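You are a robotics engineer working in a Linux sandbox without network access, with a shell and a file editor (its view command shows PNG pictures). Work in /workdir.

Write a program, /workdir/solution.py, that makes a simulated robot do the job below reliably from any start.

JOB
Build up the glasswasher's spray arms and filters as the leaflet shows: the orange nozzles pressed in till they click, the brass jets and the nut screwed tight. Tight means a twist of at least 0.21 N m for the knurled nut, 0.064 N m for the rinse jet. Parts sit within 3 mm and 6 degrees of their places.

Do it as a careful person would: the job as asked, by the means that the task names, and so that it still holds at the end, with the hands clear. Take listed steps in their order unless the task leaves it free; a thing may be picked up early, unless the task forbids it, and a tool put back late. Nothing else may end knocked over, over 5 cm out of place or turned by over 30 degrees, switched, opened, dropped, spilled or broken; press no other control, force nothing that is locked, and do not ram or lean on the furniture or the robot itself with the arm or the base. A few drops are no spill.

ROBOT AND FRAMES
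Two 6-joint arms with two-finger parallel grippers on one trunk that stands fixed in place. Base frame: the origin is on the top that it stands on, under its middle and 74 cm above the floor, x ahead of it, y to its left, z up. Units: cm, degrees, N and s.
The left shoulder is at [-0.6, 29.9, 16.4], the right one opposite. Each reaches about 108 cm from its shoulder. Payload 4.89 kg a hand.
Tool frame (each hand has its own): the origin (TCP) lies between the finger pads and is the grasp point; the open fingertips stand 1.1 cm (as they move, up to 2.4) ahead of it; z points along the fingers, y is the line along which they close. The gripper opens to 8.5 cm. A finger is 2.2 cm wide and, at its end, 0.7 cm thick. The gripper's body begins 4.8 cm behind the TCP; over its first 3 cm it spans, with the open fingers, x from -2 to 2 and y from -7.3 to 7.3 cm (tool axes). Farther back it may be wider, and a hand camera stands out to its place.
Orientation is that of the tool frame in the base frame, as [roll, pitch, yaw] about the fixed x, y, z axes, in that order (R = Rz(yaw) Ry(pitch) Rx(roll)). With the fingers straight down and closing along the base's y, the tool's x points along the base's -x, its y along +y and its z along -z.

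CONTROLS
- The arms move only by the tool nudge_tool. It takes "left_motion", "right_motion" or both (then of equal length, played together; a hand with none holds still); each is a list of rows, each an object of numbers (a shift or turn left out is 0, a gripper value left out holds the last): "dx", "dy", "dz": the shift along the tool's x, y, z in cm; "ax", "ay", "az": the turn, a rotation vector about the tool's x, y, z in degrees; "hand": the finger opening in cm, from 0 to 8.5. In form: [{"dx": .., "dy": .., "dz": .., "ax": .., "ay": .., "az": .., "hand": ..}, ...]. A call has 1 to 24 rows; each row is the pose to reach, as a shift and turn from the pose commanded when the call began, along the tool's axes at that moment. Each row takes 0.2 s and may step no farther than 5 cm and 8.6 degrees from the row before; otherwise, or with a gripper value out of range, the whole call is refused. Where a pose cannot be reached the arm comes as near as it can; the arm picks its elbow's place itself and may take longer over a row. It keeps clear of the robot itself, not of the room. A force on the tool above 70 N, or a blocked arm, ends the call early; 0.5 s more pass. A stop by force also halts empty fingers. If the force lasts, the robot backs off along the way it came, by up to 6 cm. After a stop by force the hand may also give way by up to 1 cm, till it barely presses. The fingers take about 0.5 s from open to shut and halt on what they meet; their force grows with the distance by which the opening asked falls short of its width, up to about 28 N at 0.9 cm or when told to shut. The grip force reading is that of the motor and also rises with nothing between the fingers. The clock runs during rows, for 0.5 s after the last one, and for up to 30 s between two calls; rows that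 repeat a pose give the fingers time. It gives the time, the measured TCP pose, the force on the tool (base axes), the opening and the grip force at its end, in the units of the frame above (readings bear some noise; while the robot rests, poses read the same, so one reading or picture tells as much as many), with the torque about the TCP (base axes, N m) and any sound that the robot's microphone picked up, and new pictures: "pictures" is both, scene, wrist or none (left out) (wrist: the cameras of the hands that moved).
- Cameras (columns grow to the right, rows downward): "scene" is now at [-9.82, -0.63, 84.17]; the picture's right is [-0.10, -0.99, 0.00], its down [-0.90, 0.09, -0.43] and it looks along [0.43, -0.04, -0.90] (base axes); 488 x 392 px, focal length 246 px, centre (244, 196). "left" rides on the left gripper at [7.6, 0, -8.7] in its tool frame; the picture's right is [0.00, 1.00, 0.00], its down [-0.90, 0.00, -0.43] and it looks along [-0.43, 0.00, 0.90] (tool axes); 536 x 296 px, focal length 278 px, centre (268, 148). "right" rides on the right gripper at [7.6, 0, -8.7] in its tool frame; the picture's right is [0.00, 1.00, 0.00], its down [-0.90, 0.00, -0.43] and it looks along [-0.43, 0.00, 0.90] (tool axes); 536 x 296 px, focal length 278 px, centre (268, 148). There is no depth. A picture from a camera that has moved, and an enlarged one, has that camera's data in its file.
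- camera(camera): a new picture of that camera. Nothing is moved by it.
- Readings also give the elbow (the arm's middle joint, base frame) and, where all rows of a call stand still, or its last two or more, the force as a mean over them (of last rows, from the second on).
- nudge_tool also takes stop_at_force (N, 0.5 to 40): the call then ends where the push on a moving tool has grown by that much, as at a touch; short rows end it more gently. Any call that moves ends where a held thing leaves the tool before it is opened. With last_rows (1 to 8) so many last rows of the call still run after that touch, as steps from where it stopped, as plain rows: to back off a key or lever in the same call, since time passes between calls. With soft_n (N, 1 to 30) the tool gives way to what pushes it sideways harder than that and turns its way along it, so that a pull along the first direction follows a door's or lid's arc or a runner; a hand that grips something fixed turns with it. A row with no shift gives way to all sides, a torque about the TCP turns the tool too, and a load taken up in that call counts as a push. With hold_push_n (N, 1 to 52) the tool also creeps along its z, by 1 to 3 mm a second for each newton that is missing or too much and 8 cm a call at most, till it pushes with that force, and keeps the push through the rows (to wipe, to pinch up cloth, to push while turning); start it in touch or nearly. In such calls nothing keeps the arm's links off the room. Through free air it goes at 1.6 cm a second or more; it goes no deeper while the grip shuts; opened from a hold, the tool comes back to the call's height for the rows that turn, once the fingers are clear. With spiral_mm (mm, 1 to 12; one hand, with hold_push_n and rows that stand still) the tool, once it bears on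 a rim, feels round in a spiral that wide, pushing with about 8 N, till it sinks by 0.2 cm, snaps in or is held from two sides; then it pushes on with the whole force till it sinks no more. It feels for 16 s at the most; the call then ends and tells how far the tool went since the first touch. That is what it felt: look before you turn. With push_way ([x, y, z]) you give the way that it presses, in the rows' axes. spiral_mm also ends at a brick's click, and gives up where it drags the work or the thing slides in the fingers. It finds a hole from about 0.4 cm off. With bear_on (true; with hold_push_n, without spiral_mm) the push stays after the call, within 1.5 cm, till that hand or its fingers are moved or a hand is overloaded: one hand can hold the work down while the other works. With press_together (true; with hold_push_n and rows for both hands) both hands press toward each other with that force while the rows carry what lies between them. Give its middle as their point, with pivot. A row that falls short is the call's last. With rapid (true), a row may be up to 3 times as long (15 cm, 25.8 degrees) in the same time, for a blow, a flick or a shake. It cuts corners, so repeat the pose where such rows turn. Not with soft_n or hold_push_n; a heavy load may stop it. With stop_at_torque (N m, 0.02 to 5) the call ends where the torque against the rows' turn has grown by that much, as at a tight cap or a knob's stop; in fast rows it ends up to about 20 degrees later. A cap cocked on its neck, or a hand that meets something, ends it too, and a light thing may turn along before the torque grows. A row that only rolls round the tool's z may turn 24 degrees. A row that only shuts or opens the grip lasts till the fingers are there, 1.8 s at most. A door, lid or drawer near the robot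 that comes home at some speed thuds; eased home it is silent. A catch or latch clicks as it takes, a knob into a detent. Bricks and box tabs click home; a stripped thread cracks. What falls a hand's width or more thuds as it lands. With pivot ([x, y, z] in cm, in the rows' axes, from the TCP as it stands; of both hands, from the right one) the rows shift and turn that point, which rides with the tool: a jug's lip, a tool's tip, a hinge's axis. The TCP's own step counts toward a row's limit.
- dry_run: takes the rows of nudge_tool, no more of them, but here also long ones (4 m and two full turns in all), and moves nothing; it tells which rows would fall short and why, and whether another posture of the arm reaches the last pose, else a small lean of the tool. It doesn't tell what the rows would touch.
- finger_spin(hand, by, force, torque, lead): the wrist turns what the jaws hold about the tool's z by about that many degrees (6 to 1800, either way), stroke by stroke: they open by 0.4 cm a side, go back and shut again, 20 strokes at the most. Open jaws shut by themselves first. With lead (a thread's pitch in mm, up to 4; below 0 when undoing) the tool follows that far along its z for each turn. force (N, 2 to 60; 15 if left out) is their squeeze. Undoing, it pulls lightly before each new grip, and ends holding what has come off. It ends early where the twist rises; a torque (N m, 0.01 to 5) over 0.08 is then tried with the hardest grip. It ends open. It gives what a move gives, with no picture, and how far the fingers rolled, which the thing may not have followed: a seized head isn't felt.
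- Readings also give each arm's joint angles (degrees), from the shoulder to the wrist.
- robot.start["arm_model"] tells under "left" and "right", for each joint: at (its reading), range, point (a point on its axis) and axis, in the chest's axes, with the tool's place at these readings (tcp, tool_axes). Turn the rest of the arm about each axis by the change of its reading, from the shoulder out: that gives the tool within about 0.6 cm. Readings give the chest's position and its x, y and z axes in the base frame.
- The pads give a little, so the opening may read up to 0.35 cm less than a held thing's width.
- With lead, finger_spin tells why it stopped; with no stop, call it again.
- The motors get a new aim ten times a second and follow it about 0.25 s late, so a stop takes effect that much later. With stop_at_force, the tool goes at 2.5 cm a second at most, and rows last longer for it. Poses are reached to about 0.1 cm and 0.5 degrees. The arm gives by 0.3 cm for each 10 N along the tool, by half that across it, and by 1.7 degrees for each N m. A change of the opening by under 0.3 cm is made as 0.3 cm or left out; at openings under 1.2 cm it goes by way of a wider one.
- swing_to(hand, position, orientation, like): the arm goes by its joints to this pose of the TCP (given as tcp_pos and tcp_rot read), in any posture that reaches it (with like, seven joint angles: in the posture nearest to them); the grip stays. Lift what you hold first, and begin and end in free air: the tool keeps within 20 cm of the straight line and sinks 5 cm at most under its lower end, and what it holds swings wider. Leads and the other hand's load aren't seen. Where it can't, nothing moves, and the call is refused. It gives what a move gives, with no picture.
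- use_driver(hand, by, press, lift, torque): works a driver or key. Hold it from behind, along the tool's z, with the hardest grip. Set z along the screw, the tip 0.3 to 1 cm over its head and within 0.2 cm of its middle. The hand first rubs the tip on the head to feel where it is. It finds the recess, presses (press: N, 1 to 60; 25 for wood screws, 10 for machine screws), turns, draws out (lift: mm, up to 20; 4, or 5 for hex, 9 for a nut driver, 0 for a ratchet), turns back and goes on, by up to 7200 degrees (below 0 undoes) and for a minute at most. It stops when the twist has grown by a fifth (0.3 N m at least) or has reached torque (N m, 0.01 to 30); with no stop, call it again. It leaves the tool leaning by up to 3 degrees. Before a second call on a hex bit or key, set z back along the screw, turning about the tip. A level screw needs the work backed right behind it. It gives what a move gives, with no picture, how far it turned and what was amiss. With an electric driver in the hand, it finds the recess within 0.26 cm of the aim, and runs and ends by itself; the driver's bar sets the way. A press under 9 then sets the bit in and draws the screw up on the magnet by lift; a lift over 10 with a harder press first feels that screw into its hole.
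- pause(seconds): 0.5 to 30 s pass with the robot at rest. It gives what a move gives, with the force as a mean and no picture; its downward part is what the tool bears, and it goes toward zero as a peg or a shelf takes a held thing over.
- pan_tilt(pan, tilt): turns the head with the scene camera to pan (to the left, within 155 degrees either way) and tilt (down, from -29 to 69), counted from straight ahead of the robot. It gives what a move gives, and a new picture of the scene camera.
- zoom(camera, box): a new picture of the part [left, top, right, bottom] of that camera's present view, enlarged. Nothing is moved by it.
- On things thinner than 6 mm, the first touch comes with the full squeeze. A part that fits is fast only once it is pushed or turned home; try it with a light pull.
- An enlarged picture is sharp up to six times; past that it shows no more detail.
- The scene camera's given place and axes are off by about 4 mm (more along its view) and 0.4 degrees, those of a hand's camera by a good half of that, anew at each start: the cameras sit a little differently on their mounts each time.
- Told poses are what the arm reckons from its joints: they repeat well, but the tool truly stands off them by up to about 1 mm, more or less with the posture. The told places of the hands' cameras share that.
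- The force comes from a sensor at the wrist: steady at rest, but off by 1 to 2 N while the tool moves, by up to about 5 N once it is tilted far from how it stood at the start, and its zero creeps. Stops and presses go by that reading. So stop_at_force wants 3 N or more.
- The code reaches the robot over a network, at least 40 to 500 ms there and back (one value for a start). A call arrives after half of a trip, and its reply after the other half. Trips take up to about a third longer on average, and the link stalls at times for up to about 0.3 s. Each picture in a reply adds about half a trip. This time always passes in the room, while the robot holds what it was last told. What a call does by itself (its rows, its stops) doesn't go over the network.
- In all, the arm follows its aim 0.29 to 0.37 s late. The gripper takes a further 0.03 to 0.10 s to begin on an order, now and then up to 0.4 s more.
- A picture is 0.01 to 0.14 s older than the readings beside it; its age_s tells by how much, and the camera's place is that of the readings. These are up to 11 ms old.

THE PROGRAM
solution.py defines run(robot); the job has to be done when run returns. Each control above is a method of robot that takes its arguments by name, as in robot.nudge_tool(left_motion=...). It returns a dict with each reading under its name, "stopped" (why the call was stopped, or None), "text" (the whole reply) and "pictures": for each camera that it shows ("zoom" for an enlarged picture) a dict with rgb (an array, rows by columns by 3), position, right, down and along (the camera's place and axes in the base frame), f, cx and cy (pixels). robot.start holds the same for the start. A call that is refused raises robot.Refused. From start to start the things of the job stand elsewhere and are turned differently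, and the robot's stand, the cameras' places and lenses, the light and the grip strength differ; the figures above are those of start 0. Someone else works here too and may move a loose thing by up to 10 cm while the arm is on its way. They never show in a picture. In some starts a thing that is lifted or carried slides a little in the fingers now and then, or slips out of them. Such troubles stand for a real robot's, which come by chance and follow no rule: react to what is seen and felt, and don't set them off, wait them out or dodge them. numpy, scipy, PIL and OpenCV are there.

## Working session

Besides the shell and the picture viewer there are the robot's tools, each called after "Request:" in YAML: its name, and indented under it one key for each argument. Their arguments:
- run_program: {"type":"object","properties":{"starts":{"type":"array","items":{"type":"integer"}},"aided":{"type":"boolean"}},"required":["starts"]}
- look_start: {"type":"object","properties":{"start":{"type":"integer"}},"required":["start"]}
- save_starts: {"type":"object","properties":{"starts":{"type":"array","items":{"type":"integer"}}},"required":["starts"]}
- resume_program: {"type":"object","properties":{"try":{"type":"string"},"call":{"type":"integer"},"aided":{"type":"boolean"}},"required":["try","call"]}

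Start 0 reads:
clock: 0.0
left_tcp_pos: [56.11, -0.71, 33.62]
left_tcp_rot: [-180.0, 0.1, 180.0]
left_wrist_force: [0.0, 0.0, 0.0]
left_wrist_torque: [0.0, 0.0, 0.0]
left_gripper_width: 8.52
left_gripper_force: 0.1
left_joint angles: [28.7, 21.0, 0.0, 66.4, 87.6, 90.0, 28.8]
left_elbow: [19.01, 34.09, 56.1]
right_tcp_pos: [55.07, -49.24, 28.56]
right_tcp_rot: [180.0, 0.0, 180.0]
right_wrist_force: [0.0, 0.0, 0.0]
right_wrist_torque: [0.0, 0.0, 0.0]
right_gripper_width: 8.52
right_gripper_force: 0.1
right_joint angles: [-24.1, -1.3, 0.0, 100.3, 99.0, 90.0, -24.1]
right_elbow: [5.39, -41.0, 58.89]
chest position: [0.02, -0.0, 16.4]
chest axes: [[1.0, 0.0004, 0.0], [-0.0004, 1.0, 0.0], [0.0, 0.0, 1.0]]
head pan, tilt: [-5.8, 64.2]
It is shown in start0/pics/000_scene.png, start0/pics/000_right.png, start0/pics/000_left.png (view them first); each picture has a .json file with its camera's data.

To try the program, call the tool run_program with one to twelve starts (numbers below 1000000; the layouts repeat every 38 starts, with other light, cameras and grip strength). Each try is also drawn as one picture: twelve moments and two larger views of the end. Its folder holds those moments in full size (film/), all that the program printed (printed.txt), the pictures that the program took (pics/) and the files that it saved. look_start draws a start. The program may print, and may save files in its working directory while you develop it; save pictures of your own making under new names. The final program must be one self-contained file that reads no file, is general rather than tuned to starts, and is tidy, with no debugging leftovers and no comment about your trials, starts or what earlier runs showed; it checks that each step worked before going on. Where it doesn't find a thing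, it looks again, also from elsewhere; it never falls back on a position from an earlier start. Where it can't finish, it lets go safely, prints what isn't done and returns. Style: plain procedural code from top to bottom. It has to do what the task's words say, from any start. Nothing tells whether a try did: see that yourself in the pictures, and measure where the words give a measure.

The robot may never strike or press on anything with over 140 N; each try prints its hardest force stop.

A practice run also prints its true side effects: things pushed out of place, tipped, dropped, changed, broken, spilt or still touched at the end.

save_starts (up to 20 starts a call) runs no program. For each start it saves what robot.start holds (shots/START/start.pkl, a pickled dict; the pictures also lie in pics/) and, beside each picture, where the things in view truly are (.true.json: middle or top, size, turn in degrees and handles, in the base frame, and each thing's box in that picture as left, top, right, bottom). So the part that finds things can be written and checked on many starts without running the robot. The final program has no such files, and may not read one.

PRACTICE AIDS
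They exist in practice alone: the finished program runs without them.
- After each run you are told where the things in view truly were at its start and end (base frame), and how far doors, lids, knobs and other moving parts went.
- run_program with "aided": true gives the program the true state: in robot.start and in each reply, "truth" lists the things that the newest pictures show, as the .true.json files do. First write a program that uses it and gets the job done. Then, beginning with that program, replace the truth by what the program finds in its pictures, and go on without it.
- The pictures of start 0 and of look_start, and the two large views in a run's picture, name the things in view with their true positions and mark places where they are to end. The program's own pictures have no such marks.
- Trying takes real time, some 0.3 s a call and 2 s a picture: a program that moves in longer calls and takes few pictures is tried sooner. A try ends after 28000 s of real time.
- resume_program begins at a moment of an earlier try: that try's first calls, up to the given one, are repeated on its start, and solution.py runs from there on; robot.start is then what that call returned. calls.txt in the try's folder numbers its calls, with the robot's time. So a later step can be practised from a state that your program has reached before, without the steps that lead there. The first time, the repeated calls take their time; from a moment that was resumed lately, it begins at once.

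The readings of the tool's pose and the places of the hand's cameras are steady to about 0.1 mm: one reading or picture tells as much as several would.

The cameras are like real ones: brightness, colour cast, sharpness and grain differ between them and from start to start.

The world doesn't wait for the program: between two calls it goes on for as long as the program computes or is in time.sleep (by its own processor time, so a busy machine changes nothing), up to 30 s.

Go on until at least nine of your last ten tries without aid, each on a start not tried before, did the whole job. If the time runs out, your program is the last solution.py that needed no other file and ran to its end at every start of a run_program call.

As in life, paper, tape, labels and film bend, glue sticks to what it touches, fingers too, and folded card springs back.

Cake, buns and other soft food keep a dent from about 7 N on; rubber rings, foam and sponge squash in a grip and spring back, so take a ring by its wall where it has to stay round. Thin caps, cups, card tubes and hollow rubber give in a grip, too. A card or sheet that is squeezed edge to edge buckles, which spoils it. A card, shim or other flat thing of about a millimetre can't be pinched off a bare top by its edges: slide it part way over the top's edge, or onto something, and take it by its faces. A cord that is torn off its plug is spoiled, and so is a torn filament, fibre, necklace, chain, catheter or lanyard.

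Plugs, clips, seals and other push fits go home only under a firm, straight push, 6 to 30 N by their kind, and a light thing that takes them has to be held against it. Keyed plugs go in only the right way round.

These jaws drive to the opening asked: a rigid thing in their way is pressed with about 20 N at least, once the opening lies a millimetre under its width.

```bash
cd /workdir; ls -laR . | head -50; cat start0/pics/*.json; nproc; python3 -V
```

```text
.:
total 16
drwxr-xr-x  4 agent agent 4096 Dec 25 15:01 .
drwxr-xr-x 22 root  root  4096 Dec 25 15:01 ..
drwxr-xr-x  2 agent agent 4096 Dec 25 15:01 pics
drwxr-xr-x  3 agent agent 4096 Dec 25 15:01 start0

./pics:
total 8
drwxr-xr-x 2 agent agent 4096 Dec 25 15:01 .
drwxr-xr-x 4 agent agent 4096 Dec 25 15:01 ..

./start0:
total 12
drwxr-xr-x 3 agent agent 4096 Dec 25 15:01 .
drwxr-xr-x 4 agent agent 4096 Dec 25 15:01 ..
drwxr-xr-x 2 agent agent 4096 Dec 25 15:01 pics

./start0/pics:
total 700
drwxr-xr-x 2 agent agent   4096 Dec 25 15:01 .
drwxr-xr-x 3 agent agent   4096 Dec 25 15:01 ..
-rw-r--r-- 1 agent agent    193 Jan  1  1970 000_left.json
-rw-r--r-- 1 agent agent 238792 Jan  1  1970 000_left.png
-rw-r--r-- 1 agent agent    193 Jan  1  1970 000_right.json
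-rw-r--r-- 1 agent agent 161306 Jan  1  1970 000_right.png
-rw-r--r-- 1 agent agent    195 Jan  1  1970 000_scene.json
-rw-r--r-- 1 agent agent 287909 Jan  1  1970 000_scene.png
{"position": [48.46, -0.7, 42.29], "right": [-0.0008, 1.0, -0.0009], "down": [0.9015, 0.0011, 0.4327], "along": [0.4327, -0.0005, -0.9015], "f": 277.5, "cx": 268.0, "cy": 148.0, "age_s": 0.038}{"position": [47.48, -49.21, 37.21], "right": [-0.0008, 1.0, 0.0002], "down": [0.9026, 0.0006, 0.4305], "along": [0.4305, 0.0005, -0.9026], "f": 277.5, "cx": 268.0, "cy": 148.0, "age_s": 0.036}{"position": [-9.82, -0.63, 84.17], "right": [-0.1001, -0.995, 0.0], "down": [-0.8961, 0.0901, -0.4346], "along": [0.4324, -0.0435, -0.9006], "f": 245.9, "cx": 244.0, "cy": 196.0, "age_s": 0.024}2
Python 3.13.15
```

View /workdir/start0/pics/000_scene.png

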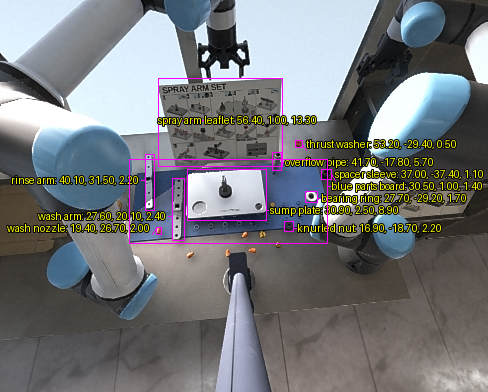

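View /workdir/start0/pics/000_right.png

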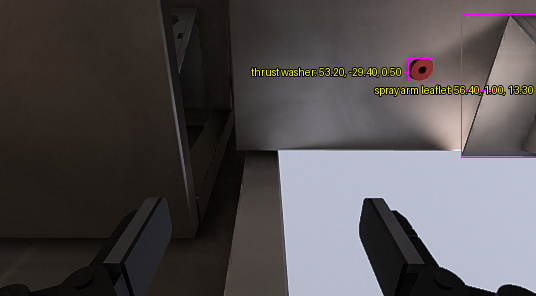

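View /workdir/start0/pics/000_left.png

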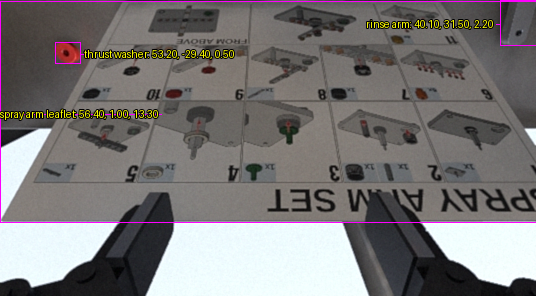

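Request:
save_starts:
  starts: [0,1,2,3,4,5,6,7,8,9,10,11,12,13,14,15,16,17,18,19]

```text
shots/0: start.pkl, pics/000_scene.true.json, pics/000_right.true.json, pics/000_left.true.json
shots/1: start.pkl, pics/000_scene.true.json, pics/000_right.true.json, pics/000_left.true.json
shots/2: start.pkl, pics/000_scene.true.json, pics/000_right.true.json, pics/000_left.true.json
shots/3: start.pkl, pics/000_scene.true.json, pics/000_right.true.json, pics/000_left.true.json
shots/4: start.pkl, pics/000_scene.true.json, pics/000_right.true.json, pics/000_left.true.json
shots/5: start.pkl, pics/000_scene.true.json, pics/000_right.true.json, pics/000_left.true.json
shots/6: start.pkl, pics/000_scene.true.json, pics/000_right.true.json, pics/000_left.true.json
shots/7: start.pkl, pics/000_scene.true.json, pics/000_right.true.json, pics/000_left.true.json
shots/8: start.pkl, pics/000_scene.true.json, pics/000_right.true.json, pics/000_left.true.json
shots/9: start.pkl, pics/000_scene.true.json, pics/000_right.true.json, pics/000_left.true.json
shots/10: start.pkl, pics/000_scene.true.json, pics/000_right.true.json, pics/000_left.true.json
shots/11: start.pkl, pics/000_scene.true.json, pics/000_right.true.json, pics/000_left.true.json
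shots/12: start.pkl, pics/000_scene.true.json, pics/000_right.true.json, pics/000_left.true.json
shots/13: start.pkl, pics/000_scene.true.json, pics/000_right.true.json, pics/000_left.true.json
shots/14: start.pkl, pics/000_scene.true.json, pics/000_right.true.json, pics/000_left.true.json
shots/15: start.pkl, pics/000_scene.true.json, pics/000_right.true.json, pics/000_left.true.json
shots/16: start.pkl, pics/000_scene.true.json, pics/000_right.true.json, pics/000_left.true.json
shots/17: start.pkl, pics/000_scene.true.json, pics/000_right.true.json, pics/000_left.true.json
shots/18: start.pkl, pics/000_scene.true.json, pics/000_right.true.json, pics/000_left.true.json
shots/19: start.pkl, pics/000_scene.true.json, pics/000_right.true.json, pics/000_left.true.json
```

```bash
cd /workdir; cat > solution.py <<'E'
def run(robot):
    print(robot.start.keys())
    print(robot.start["text"])
    print(robot.start["arm_model"])
    for t in robot.start.get("truth",[]): print(t)
    robot.zoom(camera="scene", box=[155,75,290,170])
    robot.zoom(camera="scene", box=[155,75,225,125])
    robot.zoom(camera="scene", box=[215,75,285,125])
    robot.zoom(camera="scene", box=[155,115,225,170])
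    robot.zoom(camera="scene", box=[215,115,285,170])
    robot.zoom(camera="scene", box=[125,150,235,265])
    robot.zoom(camera="scene", box=[225,135,345,265])
    for b in ([0,95,180,200],[170,95,350,200],[340,95,536,200],[40,0,210,105],[190,0,360,105],[340,0,520,105]):
        r=robot.zoom(camera="left", box=b)
    print(r["text"])
E
```

```text
(no output)
```

Request:
run_program:
  starts: [0]
  aided: true

```text
start 0: the program ran to its end; ended at 6 s after 13 calls; force stops 0; side effects: none; picture: runs/002_start0/film.png
truly, at the start (base frame, cm): sump plate middle [30.9, 2.5, 8.9], turned -90.0 degrees; overflow pipe middle [41.7, -17.8, 5.7], turned -95.0 degrees; bearing ring middle [27.7, -29.2, 1.7], turned -12.0 degrees; wash arm middle [27.6, 20.1, 2.4], turned 179.0 degrees; spacer sleeve middle [37.0, -37.4, 1.1], turned -79.0 degrees; rinse arm middle [40.1, 31.5, 2.2], turned 5.0 degrees; thrust washer middle [53.2, -29.4, 0.5], turned 111.0 degrees; knurled nut middle [16.9, -18.7, 2.2], turned 53.0 degrees; wash nozzle middle [19.4, 26.7, 2.0], turned 1.0 degrees; spray arm leaflet middle [56.4, 1.0, 13.3], turned -90.0 degrees; blue parts board middle [30.5, 1.0, 1.4], turned -90.0 degrees
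truly, at the end (base frame, cm): sump plate middle [30.9, 2.5, 8.9], turned -90.0 degrees; overflow pipe middle [41.7, -17.8, 5.7], turned -95.0 degrees; bearing ring middle [27.7, -29.2, 1.7], turned -12.0 degrees; wash arm middle [27.6, 20.1, 2.4], turned 179.0 degrees; spacer sleeve middle [37.0, -37.4, 1.1], turned -79.0 degrees; rinse arm middle [40.1, 31.5, 2.2], turned 5.0 degrees; thrust washer middle [53.2, -29.4, 0.5], turned 111.0 degrees; knurled nut middle [16.9, -18.7, 2.2], turned 53.0 degrees; spray arm leaflet middle [56.4, 1.0, 13.3], turned -90.0 degrees; blue parts board middle [30.5, 1.0, 1.4], turned -90.0 degrees
9, 0.0], [0.0, 0.0, 0.0], [0.4806, 0.8769, 0.0], [-0.4806, -0.8769, 0.0], [0.8769, -0.4806, 0.0023], [-0.0022, 0.0008, 1.0]], 'slides': [False, False, False, False, False, False, False], 'tcp': [56.11, -0.73, 17.2], 'tool_axes': [[-1.0, -0.0004, -0.0022], [-0.0004, 1.0, -0.0008], [0.0022, -0.0008, -1.0]]}, 'right': {'at': [-24.1, -1.33, 0.0, 100.33, 98.98, 89.99, -24.11], 'range': [[-170.0, 170.0], [-95.0, 112.0], [0.0, 0.0], [2.0, 164.0], [-66.0, 273.0], [-170.0, 170.0], [-175.0, 175.0]], 'point': [[6.0, -42.0, 0.0], [11.64, -29.4, 0.0], [11.64, -29.4, 0.0], [5.38, -40.96, 42.49], [40.72, -56.77, 36.36], [45.91, -45.18, 36.36], [55.04, -49.26, 26.36]], 'axis': [[0.0, 0.0, 1.0], [0.4084, 0.9128, 0.0], [0.0, 0.0, 0.0], [0.4084, 0.9128, 0.0], [-0.4084, -0.9128, 0.0], [-0.9128, 0.4084, 0.0003], [-0.0002, 0.0003, -1.0]], 'slides': [False, False, False, False, False, False, False], 'tcp': [55.04, -49.25, 12.16], 'tool_axes': [[-1.0, -0.0002, 0.0002], [-0.0002, 1.0, 0.0003], [-0.0002, 0.0003, -1.0]]}}
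{'name': 'sump plate', 'centre': [30.9, 2.5, 8.9], 'size': [28.0, 18.0, 15.4], 'yaw': -90.0, 'tilt': 0, 'foot_top_z': [1.2, 16.6]}
{'name': 'overflow pipe', 'centre': [41.7, -17.8, 5.7], 'size': [2.4, 2.3, 9.0], 'yaw': -95.0, 'tilt': 0, 'foot_top_z': [1.2, 10.2]}
{'name': 'bearing ring', 'centre': [27.7, -29.2, 1.7], 'size': [4.2, 4.2, 1.0], 'yaw': -12.0, 'tilt': 0, 'foot_top_z': [1.2, 2.2]}
{'name': 'wash arm', 'centre': [27.6, 20.1, 2.4], 'size': [24.0, 3.0, 2.4], 'yaw': 179.0, 'tilt': 0, 'foot_top_z': [1.2, 3.6]}
{'name': 'spacer sleeve', 'centre': [37.0, -37.4, 1.1], 'size': [3.3, 3.3, 2.2], 'yaw': -79.0, 'tilt': 0, 'foot_top_z': [0.0, 2.2]}
{'name': 'rinse arm', 'centre': [40.1, 31.5, 2.2], 'size': [24.0, 2.4, 2.0], 'yaw': 5.0, 'tilt': 0, 'foot_top_z': [1.2, 3.2]}
{'name': 'thrust washer', 'centre': [53.2, -29.4, 0.5], 'size': [2.8, 2.8, 1.0], 'yaw': 111.0, 'tilt': 0, 'foot_top_z': [0.0, 1.0]}
{'name': 'knurled nut', 'centre': [16.9, -18.7, 2.2], 'size': [3.2, 3.2, 1.9], 'yaw': 53.0, 'tilt': 0, 'foot_top_z': [1.2, 3.1]}
{'name': 'wash nozzle', 'centre': [19.4, 26.7, 2.0], 'size': [1.6, 1.6, 2.3], 'yaw': 1.0, 'tilt': 90, 'foot_top_z': [1.2, 2.8]}
{'name': 'spray arm leaflet', 'centre': [56.4, 1.0, 13.3], 'size': [42.0, 19.3, 26.5], 'yaw': -90.0, 'tilt': 0, 'foot_top_z': [0.0, 26.5]}
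{'name': 'blue parts board', 'centre': [30.5, 1.0, 1.4], 'size': [72.0, 28.0, 2.8], 'yaw': -90.0, 'tilt': 0, 'foot_top_z': [0.0, 2.8]}
2.82 times; it has an f, cx and cy of its own
```

```bash
cd /workdir; ls -R runs | head -70; cat runs/002_start0/printed.txt | head -60; cat runs/002_start0/calls.txt; cat shots/0/pics/000_scene.true.json
```

```text
runs:
002_start0

runs/002_start0:
calls.txt
film
film.png
pics
printed.txt
solution.py

runs/002_start0/film:
00_0s.png
01_0s.png
02_0s.png
03_5s.png
04_5s.png
05_5s.png
06_5s.png
07_5s.png
08_5s.png
09_6s.png
10_6s.png
11_6s.png

runs/002_start0/pics:
000_left.json
000_left.png
000_right.json
000_right.png
000_scene.json
000_scene.png
001_zoom.json
001_zoom.png
002_zoom.json
002_zoom.png
003_zoom.json
003_zoom.png
004_zoom.json
004_zoom.png
005_zoom.json
005_zoom.png
006_zoom.json
006_zoom.png
007_zoom.json
007_zoom.png
008_zoom.json
008_zoom.png
009_zoom.json
009_zoom.png
010_zoom.json
010_zoom.png
011_zoom.json
011_zoom.png
013_zoom.json
013_zoom.png
014_zoom.json
014_zoom.png
dict_keys(['stopped', 'text', 'clock', 'left_tcp_pos', 'left_tcp_rot', 'left_wrist_force', 'left_wrist_torque', 'left_gripper_width', 'left_gripper_force', 'left_joint angles', 'left_elbow', 'right_tcp_pos', 'right_tcp_rot', 'right_wrist_force', 'right_wrist_torque', 'right_gripper_width', 'right_gripper_force', 'right_joint angles', 'right_elbow', 'chest position', 'chest axes', 'head pan, tilt', 'truth', 'pictures', 'arm_model'])
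clock: 0.0
left_tcp_pos: [56.11, -0.71, 33.62]
left_tcp_rot: [-180.0, 0.1, 180.0]
left_wrist_force: [0.0, 0.0, 0.0]
left_wrist_torque: [0.0, 0.0, 0.0]
left_gripper_width: 8.52
left_gripper_force: 0.1
left_joint angles: [28.7, 21.0, 0.0, 66.4, 87.6, 90.0, 28.8]
left_elbow: [19.01, 34.09, 56.1]
right_tcp_pos: [55.07, -49.24, 28.56]
right_tcp_rot: [180.0, 0.0, 180.0]
right_wrist_force: [0.0, 0.0, 0.0]
right_wrist_torque: [0.0, 0.0, 0.0]
right_gripper_width: 8.52
right_gripper_force: 0.1
right_joint angles: [-24.1, -1.3, 0.0, 100.3, 99.0, 90.0, -24.1]
right_elbow: [5.39, -41.0, 58.89]
chest position: [0.02, -0.0, 16.4]
chest axes: [[1.0, 0.0004, 0.0], [-0.0004, 1.0, 0.0], [0.0, 0.0, 1.0]]
head pan, tilt: [-5.8, 64.2]
{'left': {'at': [28.73, 21.05, 0.0, 66.45, 87.62, 90.02, 28.75], 'range': [[-170.0, 170.0], [-95.0, 112.0], [0.0, 0.0], [2.0, 164.0], [-66.0, 273.0], [-170.0, 170.0], [-175.0, 175.0]], 'point': [[6.0, 42.0, 0.0], [-0.63, 29.9, 0.0], [-0.63, 29.9, 0.0], [19.05, 34.05, 39.67], [53.39, 15.23, 41.38], [47.29, 4.09, 41.38], [56.08, -0.72, 31.4]], 'axis': [[0.0, 0.0, -1.0], [0.4806, 0.8769, 0.0], [0.0, 0.0, 0.0], [0.4806, 0.8769, 0.0], [-0.4806, -0.8769, 0.0], [0.8769, -0.4806, 0.0023], [-0.0022, 0.0008, 1.0]], 'slides': [False, False, False, False, False, False, False], 'tcp': [56.11, -0.73, 17.2], 'tool_axes': [[-1.0, -0.0004, -0.0022], [-0.0004, 1.0, -0.0008], [0.0022, -0.0008, -1.0]]}, 'right': {'at': [-24.1, -1.33, 0.0, 100.33, 98.98, 89.99, -24.11], 'range': [[-170.0, 170.0], [-95.0, 112.0], [0.0, 0.0], [2.0, 164.0], [-66.0, 273.0], [-170.0, 170.0], [-175.0, 175.0]], 'point': [[6.0, -42.0, 0.0], [11.64, -29.4, 0.0], [11.64, -29.4, 0.0], [5.38, -40.96, 42.49], [40.72, -56.77, 36.36], [45.91, -45.18, 36.36], [55.04, -49.26, 26.36]], 'axis': [[0.0, 0.0, 1.0], [0.4084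, 0.9128, 0.0], [0.0, 0.0, 0.0], [0.4084, 0.9128, 0.0], [-0.4084, -0.9128, 0.0], [-0.9128, 0.4084, 0.0003], [-0.0002, 0.0003, -1.0]], 'slides': [False, False, False, False, False, False, False], 'tcp': [55.04, -49.25, 12.16], 'tool_axes': [[-1.0, -0.0002, 0.0002], [-0.0002, 1.0, 0.0003], [-0.0002, 0.0003, -1.0]]}}
{'name': 'sump plate', 'centre': [30.9, 2.5, 8.9], 'size': [28.0, 18.0, 15.4], 'yaw': -90.0, 'tilt': 0, 'foot_top_z': [1.2, 16.6]}
{'name': 'overflow pipe', 'centre': [41.7, -17.8, 5.7], 'size': [2.4, 2.3, 9.0], 'yaw': -95.0, 'tilt': 0, 'foot_top_z': [1.2, 10.2]}
{'name': 'bearing ring', 'centre': [27.7, -29.2, 1.7], 'size': [4.2, 4.2, 1.0], 'yaw': -12.0, 'tilt': 0, 'foot_top_z': [1.2, 2.2]}
{'name': 'wash arm', 'centre': [27.6, 20.1, 2.4], 'size': [24.0, 3.0, 2.4], 'yaw': 179.0, 'tilt': 0, 'foot_top_z': [1.2, 3.6]}
{'name': 'spacer sleeve', 'centre': [37.0, -37.4, 1.1], 'size': [3.3, 3.3, 2.2], 'yaw': -79.0, 'tilt': 0, 'foot_top_z': [0.0, 2.2]}
{'name': 'rinse arm', 'centre': [40.1, 31.5, 2.2], 'size': [24.0, 2.4, 2.0], 'yaw': 5.0, 'tilt': 0, 'foot_top_z': [1.2, 3.2]}
{'name': 'thrust washer', 'centre': [53.2, -29.4, 0.5], 'size': [2.8, 2.8, 1.0], 'yaw': 111.0, 'tilt': 0, 'foot_top_z': [0.0, 1.0]}
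{'name': 'knurled nut', 'centre': [16.9, -18.7, 2.2], 'size': [3.2, 3.2, 1.9], 'yaw': 53.0, 'tilt': 0, 'foot_top_z': [1.2, 3.1]}
{'name': 'wash nozzle', 'centre': [19.4, 26.7, 2.0], 'size': [1.6, 1.6, 2.3], 'yaw': 1.0, 'tilt': 90, 'foot_top_z': [1.2, 2.8]}
{'name': 'spray arm leaflet', 'centre': [56.4, 1.0, 13.3], 'size': [42.0, 19.3, 26.5], 'yaw': -90.0, 'tilt': 0, 'foot_top_z': [0.0, 26.5]}
{'name': 'blue parts board', 'centre': [30.5, 1.0, 1.4], 'size': [72.0, 28.0, 2.8], 'yaw': -90.0, 'tilt': 0, 'foot_top_z': [0.0, 2.8]}
2.82 times; it has an f, cx and cy of its own
1 0.2 s zoom
2 0.7 s zoom
3 1.2 s zoom
4 1.7 s zoom
5 2.2 s zoom
6 2.7 s zoom
7 3.2 s zoom
8 3.7 s zoom
9 4.2 s zoom
10 4.7 s zoom
11 5.2 s zoom
12 5.7 s zoom
13 6.2 s zoom
{"time_s": 0.0, "things": [{"name": "sump plate", "centre": [30.9, 2.5, 8.9], "size": [28.0, 18.0, 15.4], "yaw": -90.0, "tilt": 0, "foot_top_z": [1.2, 16.6], "box": [187, 169, 266, 220]}, {"name": "overflow pipe", "centre": [41.7, -17.8, 5.7], "size": [2.4, 2.3, 9.0], "yaw": -95.0, "tilt": 0, "foot_top_z": [1.2, 10.2], "box": [272, 152, 281, 170]}, {"name": "bearing ring", "centre": [27.7, -29.2, 1.7], "size": [4.2, 4.2, 1.0], "yaw": -12.0, "tilt": 0, "foot_top_z": [1.2, 2.2], "box": [305, 191, 317, 202]}, {"name": "wash arm", "centre": [27.6, 20.1, 2.4], "size": [24.0, 3.0, 2.4], "yaw": 179.0, "tilt": 0, "foot_top_z": [1.2, 3.6], "box": [172, 178, 184, 240]}, {"name": "spacer sleeve", "centre": [37.0, -37.4, 1.1], "size": [3.3, 3.3, 2.2], "yaw": -79.0, "tilt": 0, "foot_top_z": [0.0, 2.2], "box": [321, 169, 331, 179]}, {"name": "rinse arm", "centre": [40.1, 31.5, 2.2], "size": [24.0, 2.4, 2.0], "yaw": 5.0, "tilt": 0, "foot_top_z": [1.2, 3.2], "box": [145, 154, 154, 210]}, {"name": "thrust washer", "centre": [53.2, -29.4, 0.5], "size":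 [2.8, 2.8, 1.0], "yaw": 111.0, "tilt": 0, "foot_top_z": [0.0, 1.0], "box": [295, 140, 302, 147]}, {"name": "knurled nut", "centre": [16.9, -18.7, 2.2], "size": [3.2, 3.2, 1.9], "yaw": 53.0, "tilt": 0, "foot_top_z": [1.2, 3.1], "box": [284, 221, 293, 231]}, {"name": "wash nozzle", "centre": [19.4, 26.7, 2.0], "size": [1.6, 1.6, 2.3], "yaw": 1.0, "tilt": 90, "foot_top_z": [1.2, 2.8], "box": [156, 227, 161, 234]}, {"name": "spray arm leaflet", "centre": [56.4, 1.0, 13.3], "size": [42.0, 19.3, 26.5], "yaw": -90.0, "tilt": 0, "foot_top_z": [0.0, 26.5], "box": [158, 78, 282, 166]}, {"name": "blue parts board", "centre": [30.5, 1.0, 1.4], "size": [72.0, 28.0, 2.8], "yaw": -90.0, "tilt": 0, "foot_top_z": [0.0, 2.8], "box": [129, 159, 327, 243]}]}
```

View /workdir/runs/002_start0/film.png

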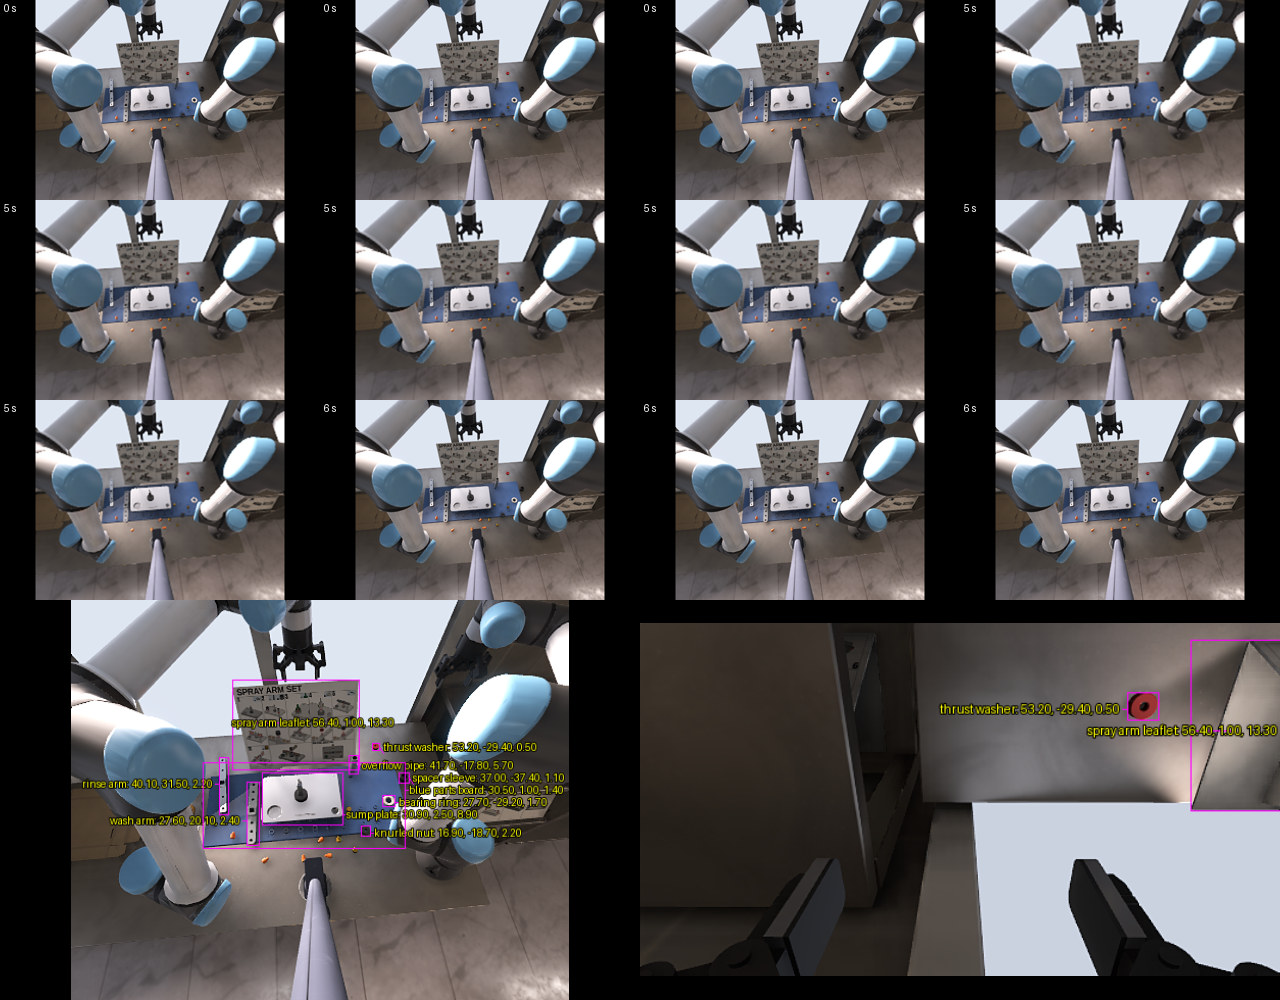

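```bash
cd /workdir; python3 -c "
from PIL import Image
import glob
for f in sorted(glob.glob('runs/002_start0/pics/*.png')): print(f, Image.open(f).size)
"
```

```text
runs/002_start0/pics/000_left.png (536, 296)
runs/002_start0/pics/000_right.png (536, 296)
runs/002_start0/pics/000_scene.png (488, 392)
runs/002_start0/pics/001_zoom.png (488, 392)
runs/002_start0/pics/002_zoom.png (488, 392)
runs/002_start0/pics/003_zoom.png (488, 392)
runs/002_start0/pics/004_zoom.png (488, 392)
runs/002_start0/pics/005_zoom.png (488, 392)
runs/002_start0/pics/006_zoom.png (488, 392)
runs/002_start0/pics/007_zoom.png (488, 392)
runs/002_start0/pics/008_zoom.png (536, 296)
runs/002_start0/pics/009_zoom.png (536, 296)
runs/002_start0/pics/010_zoom.png (536, 296)
runs/002_start0/pics/011_zoom.png (536, 296)
runs/002_start0/pics/013_zoom.png (536, 296)
runs/002_start0/pics/014_zoom.png (536, 296)
```

View /workdir/runs/002_start0/pics/001_zoom.png

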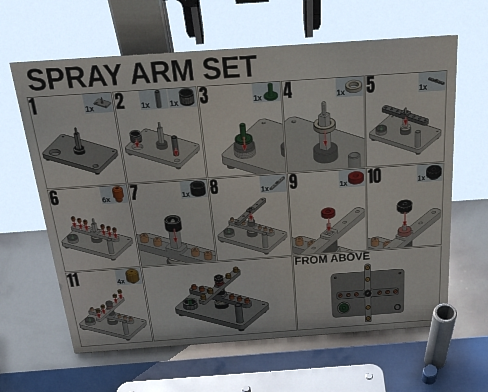

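View /workdir/runs/002_start0/pics/006_zoom.png

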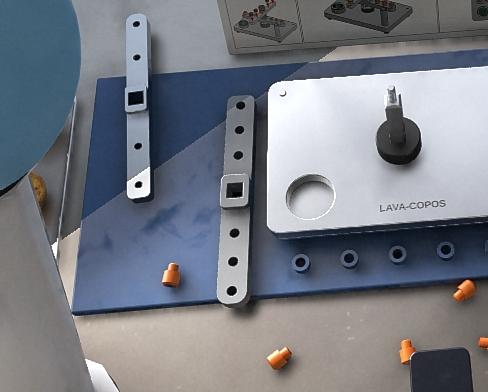

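View /workdir/runs/002_start0/pics/007_zoom.png

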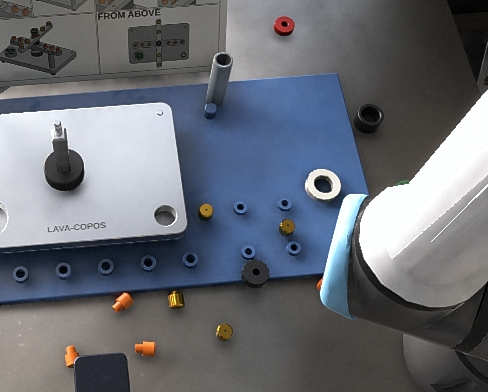

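```bash
cd /workdir; mkdir -p tmp; python3 -c "
from PIL import Image
d='runs/002_start0/pics/'
W=Image.new('RGB',(976,784))
for i,n in enumerate([2,3,4,5]): W.paste(Image.open(d+'%03d_zoom.png'%n),((i%2)*488,(i//2)*392))
W.resize((1464,1176),Image.LANCZOS).save('tmp/a.png')
W=Image.new('RGB',(1608,592))
for i,n in enumerate([8,9,10,11,13,14]): W.paste(Image.open(d+'%03d_zoom.png'%n).rotate(180),((2-i%3)*536,(i//3)*296))
W.save('tmp/b.png')
"
```

```text
(no output)
```

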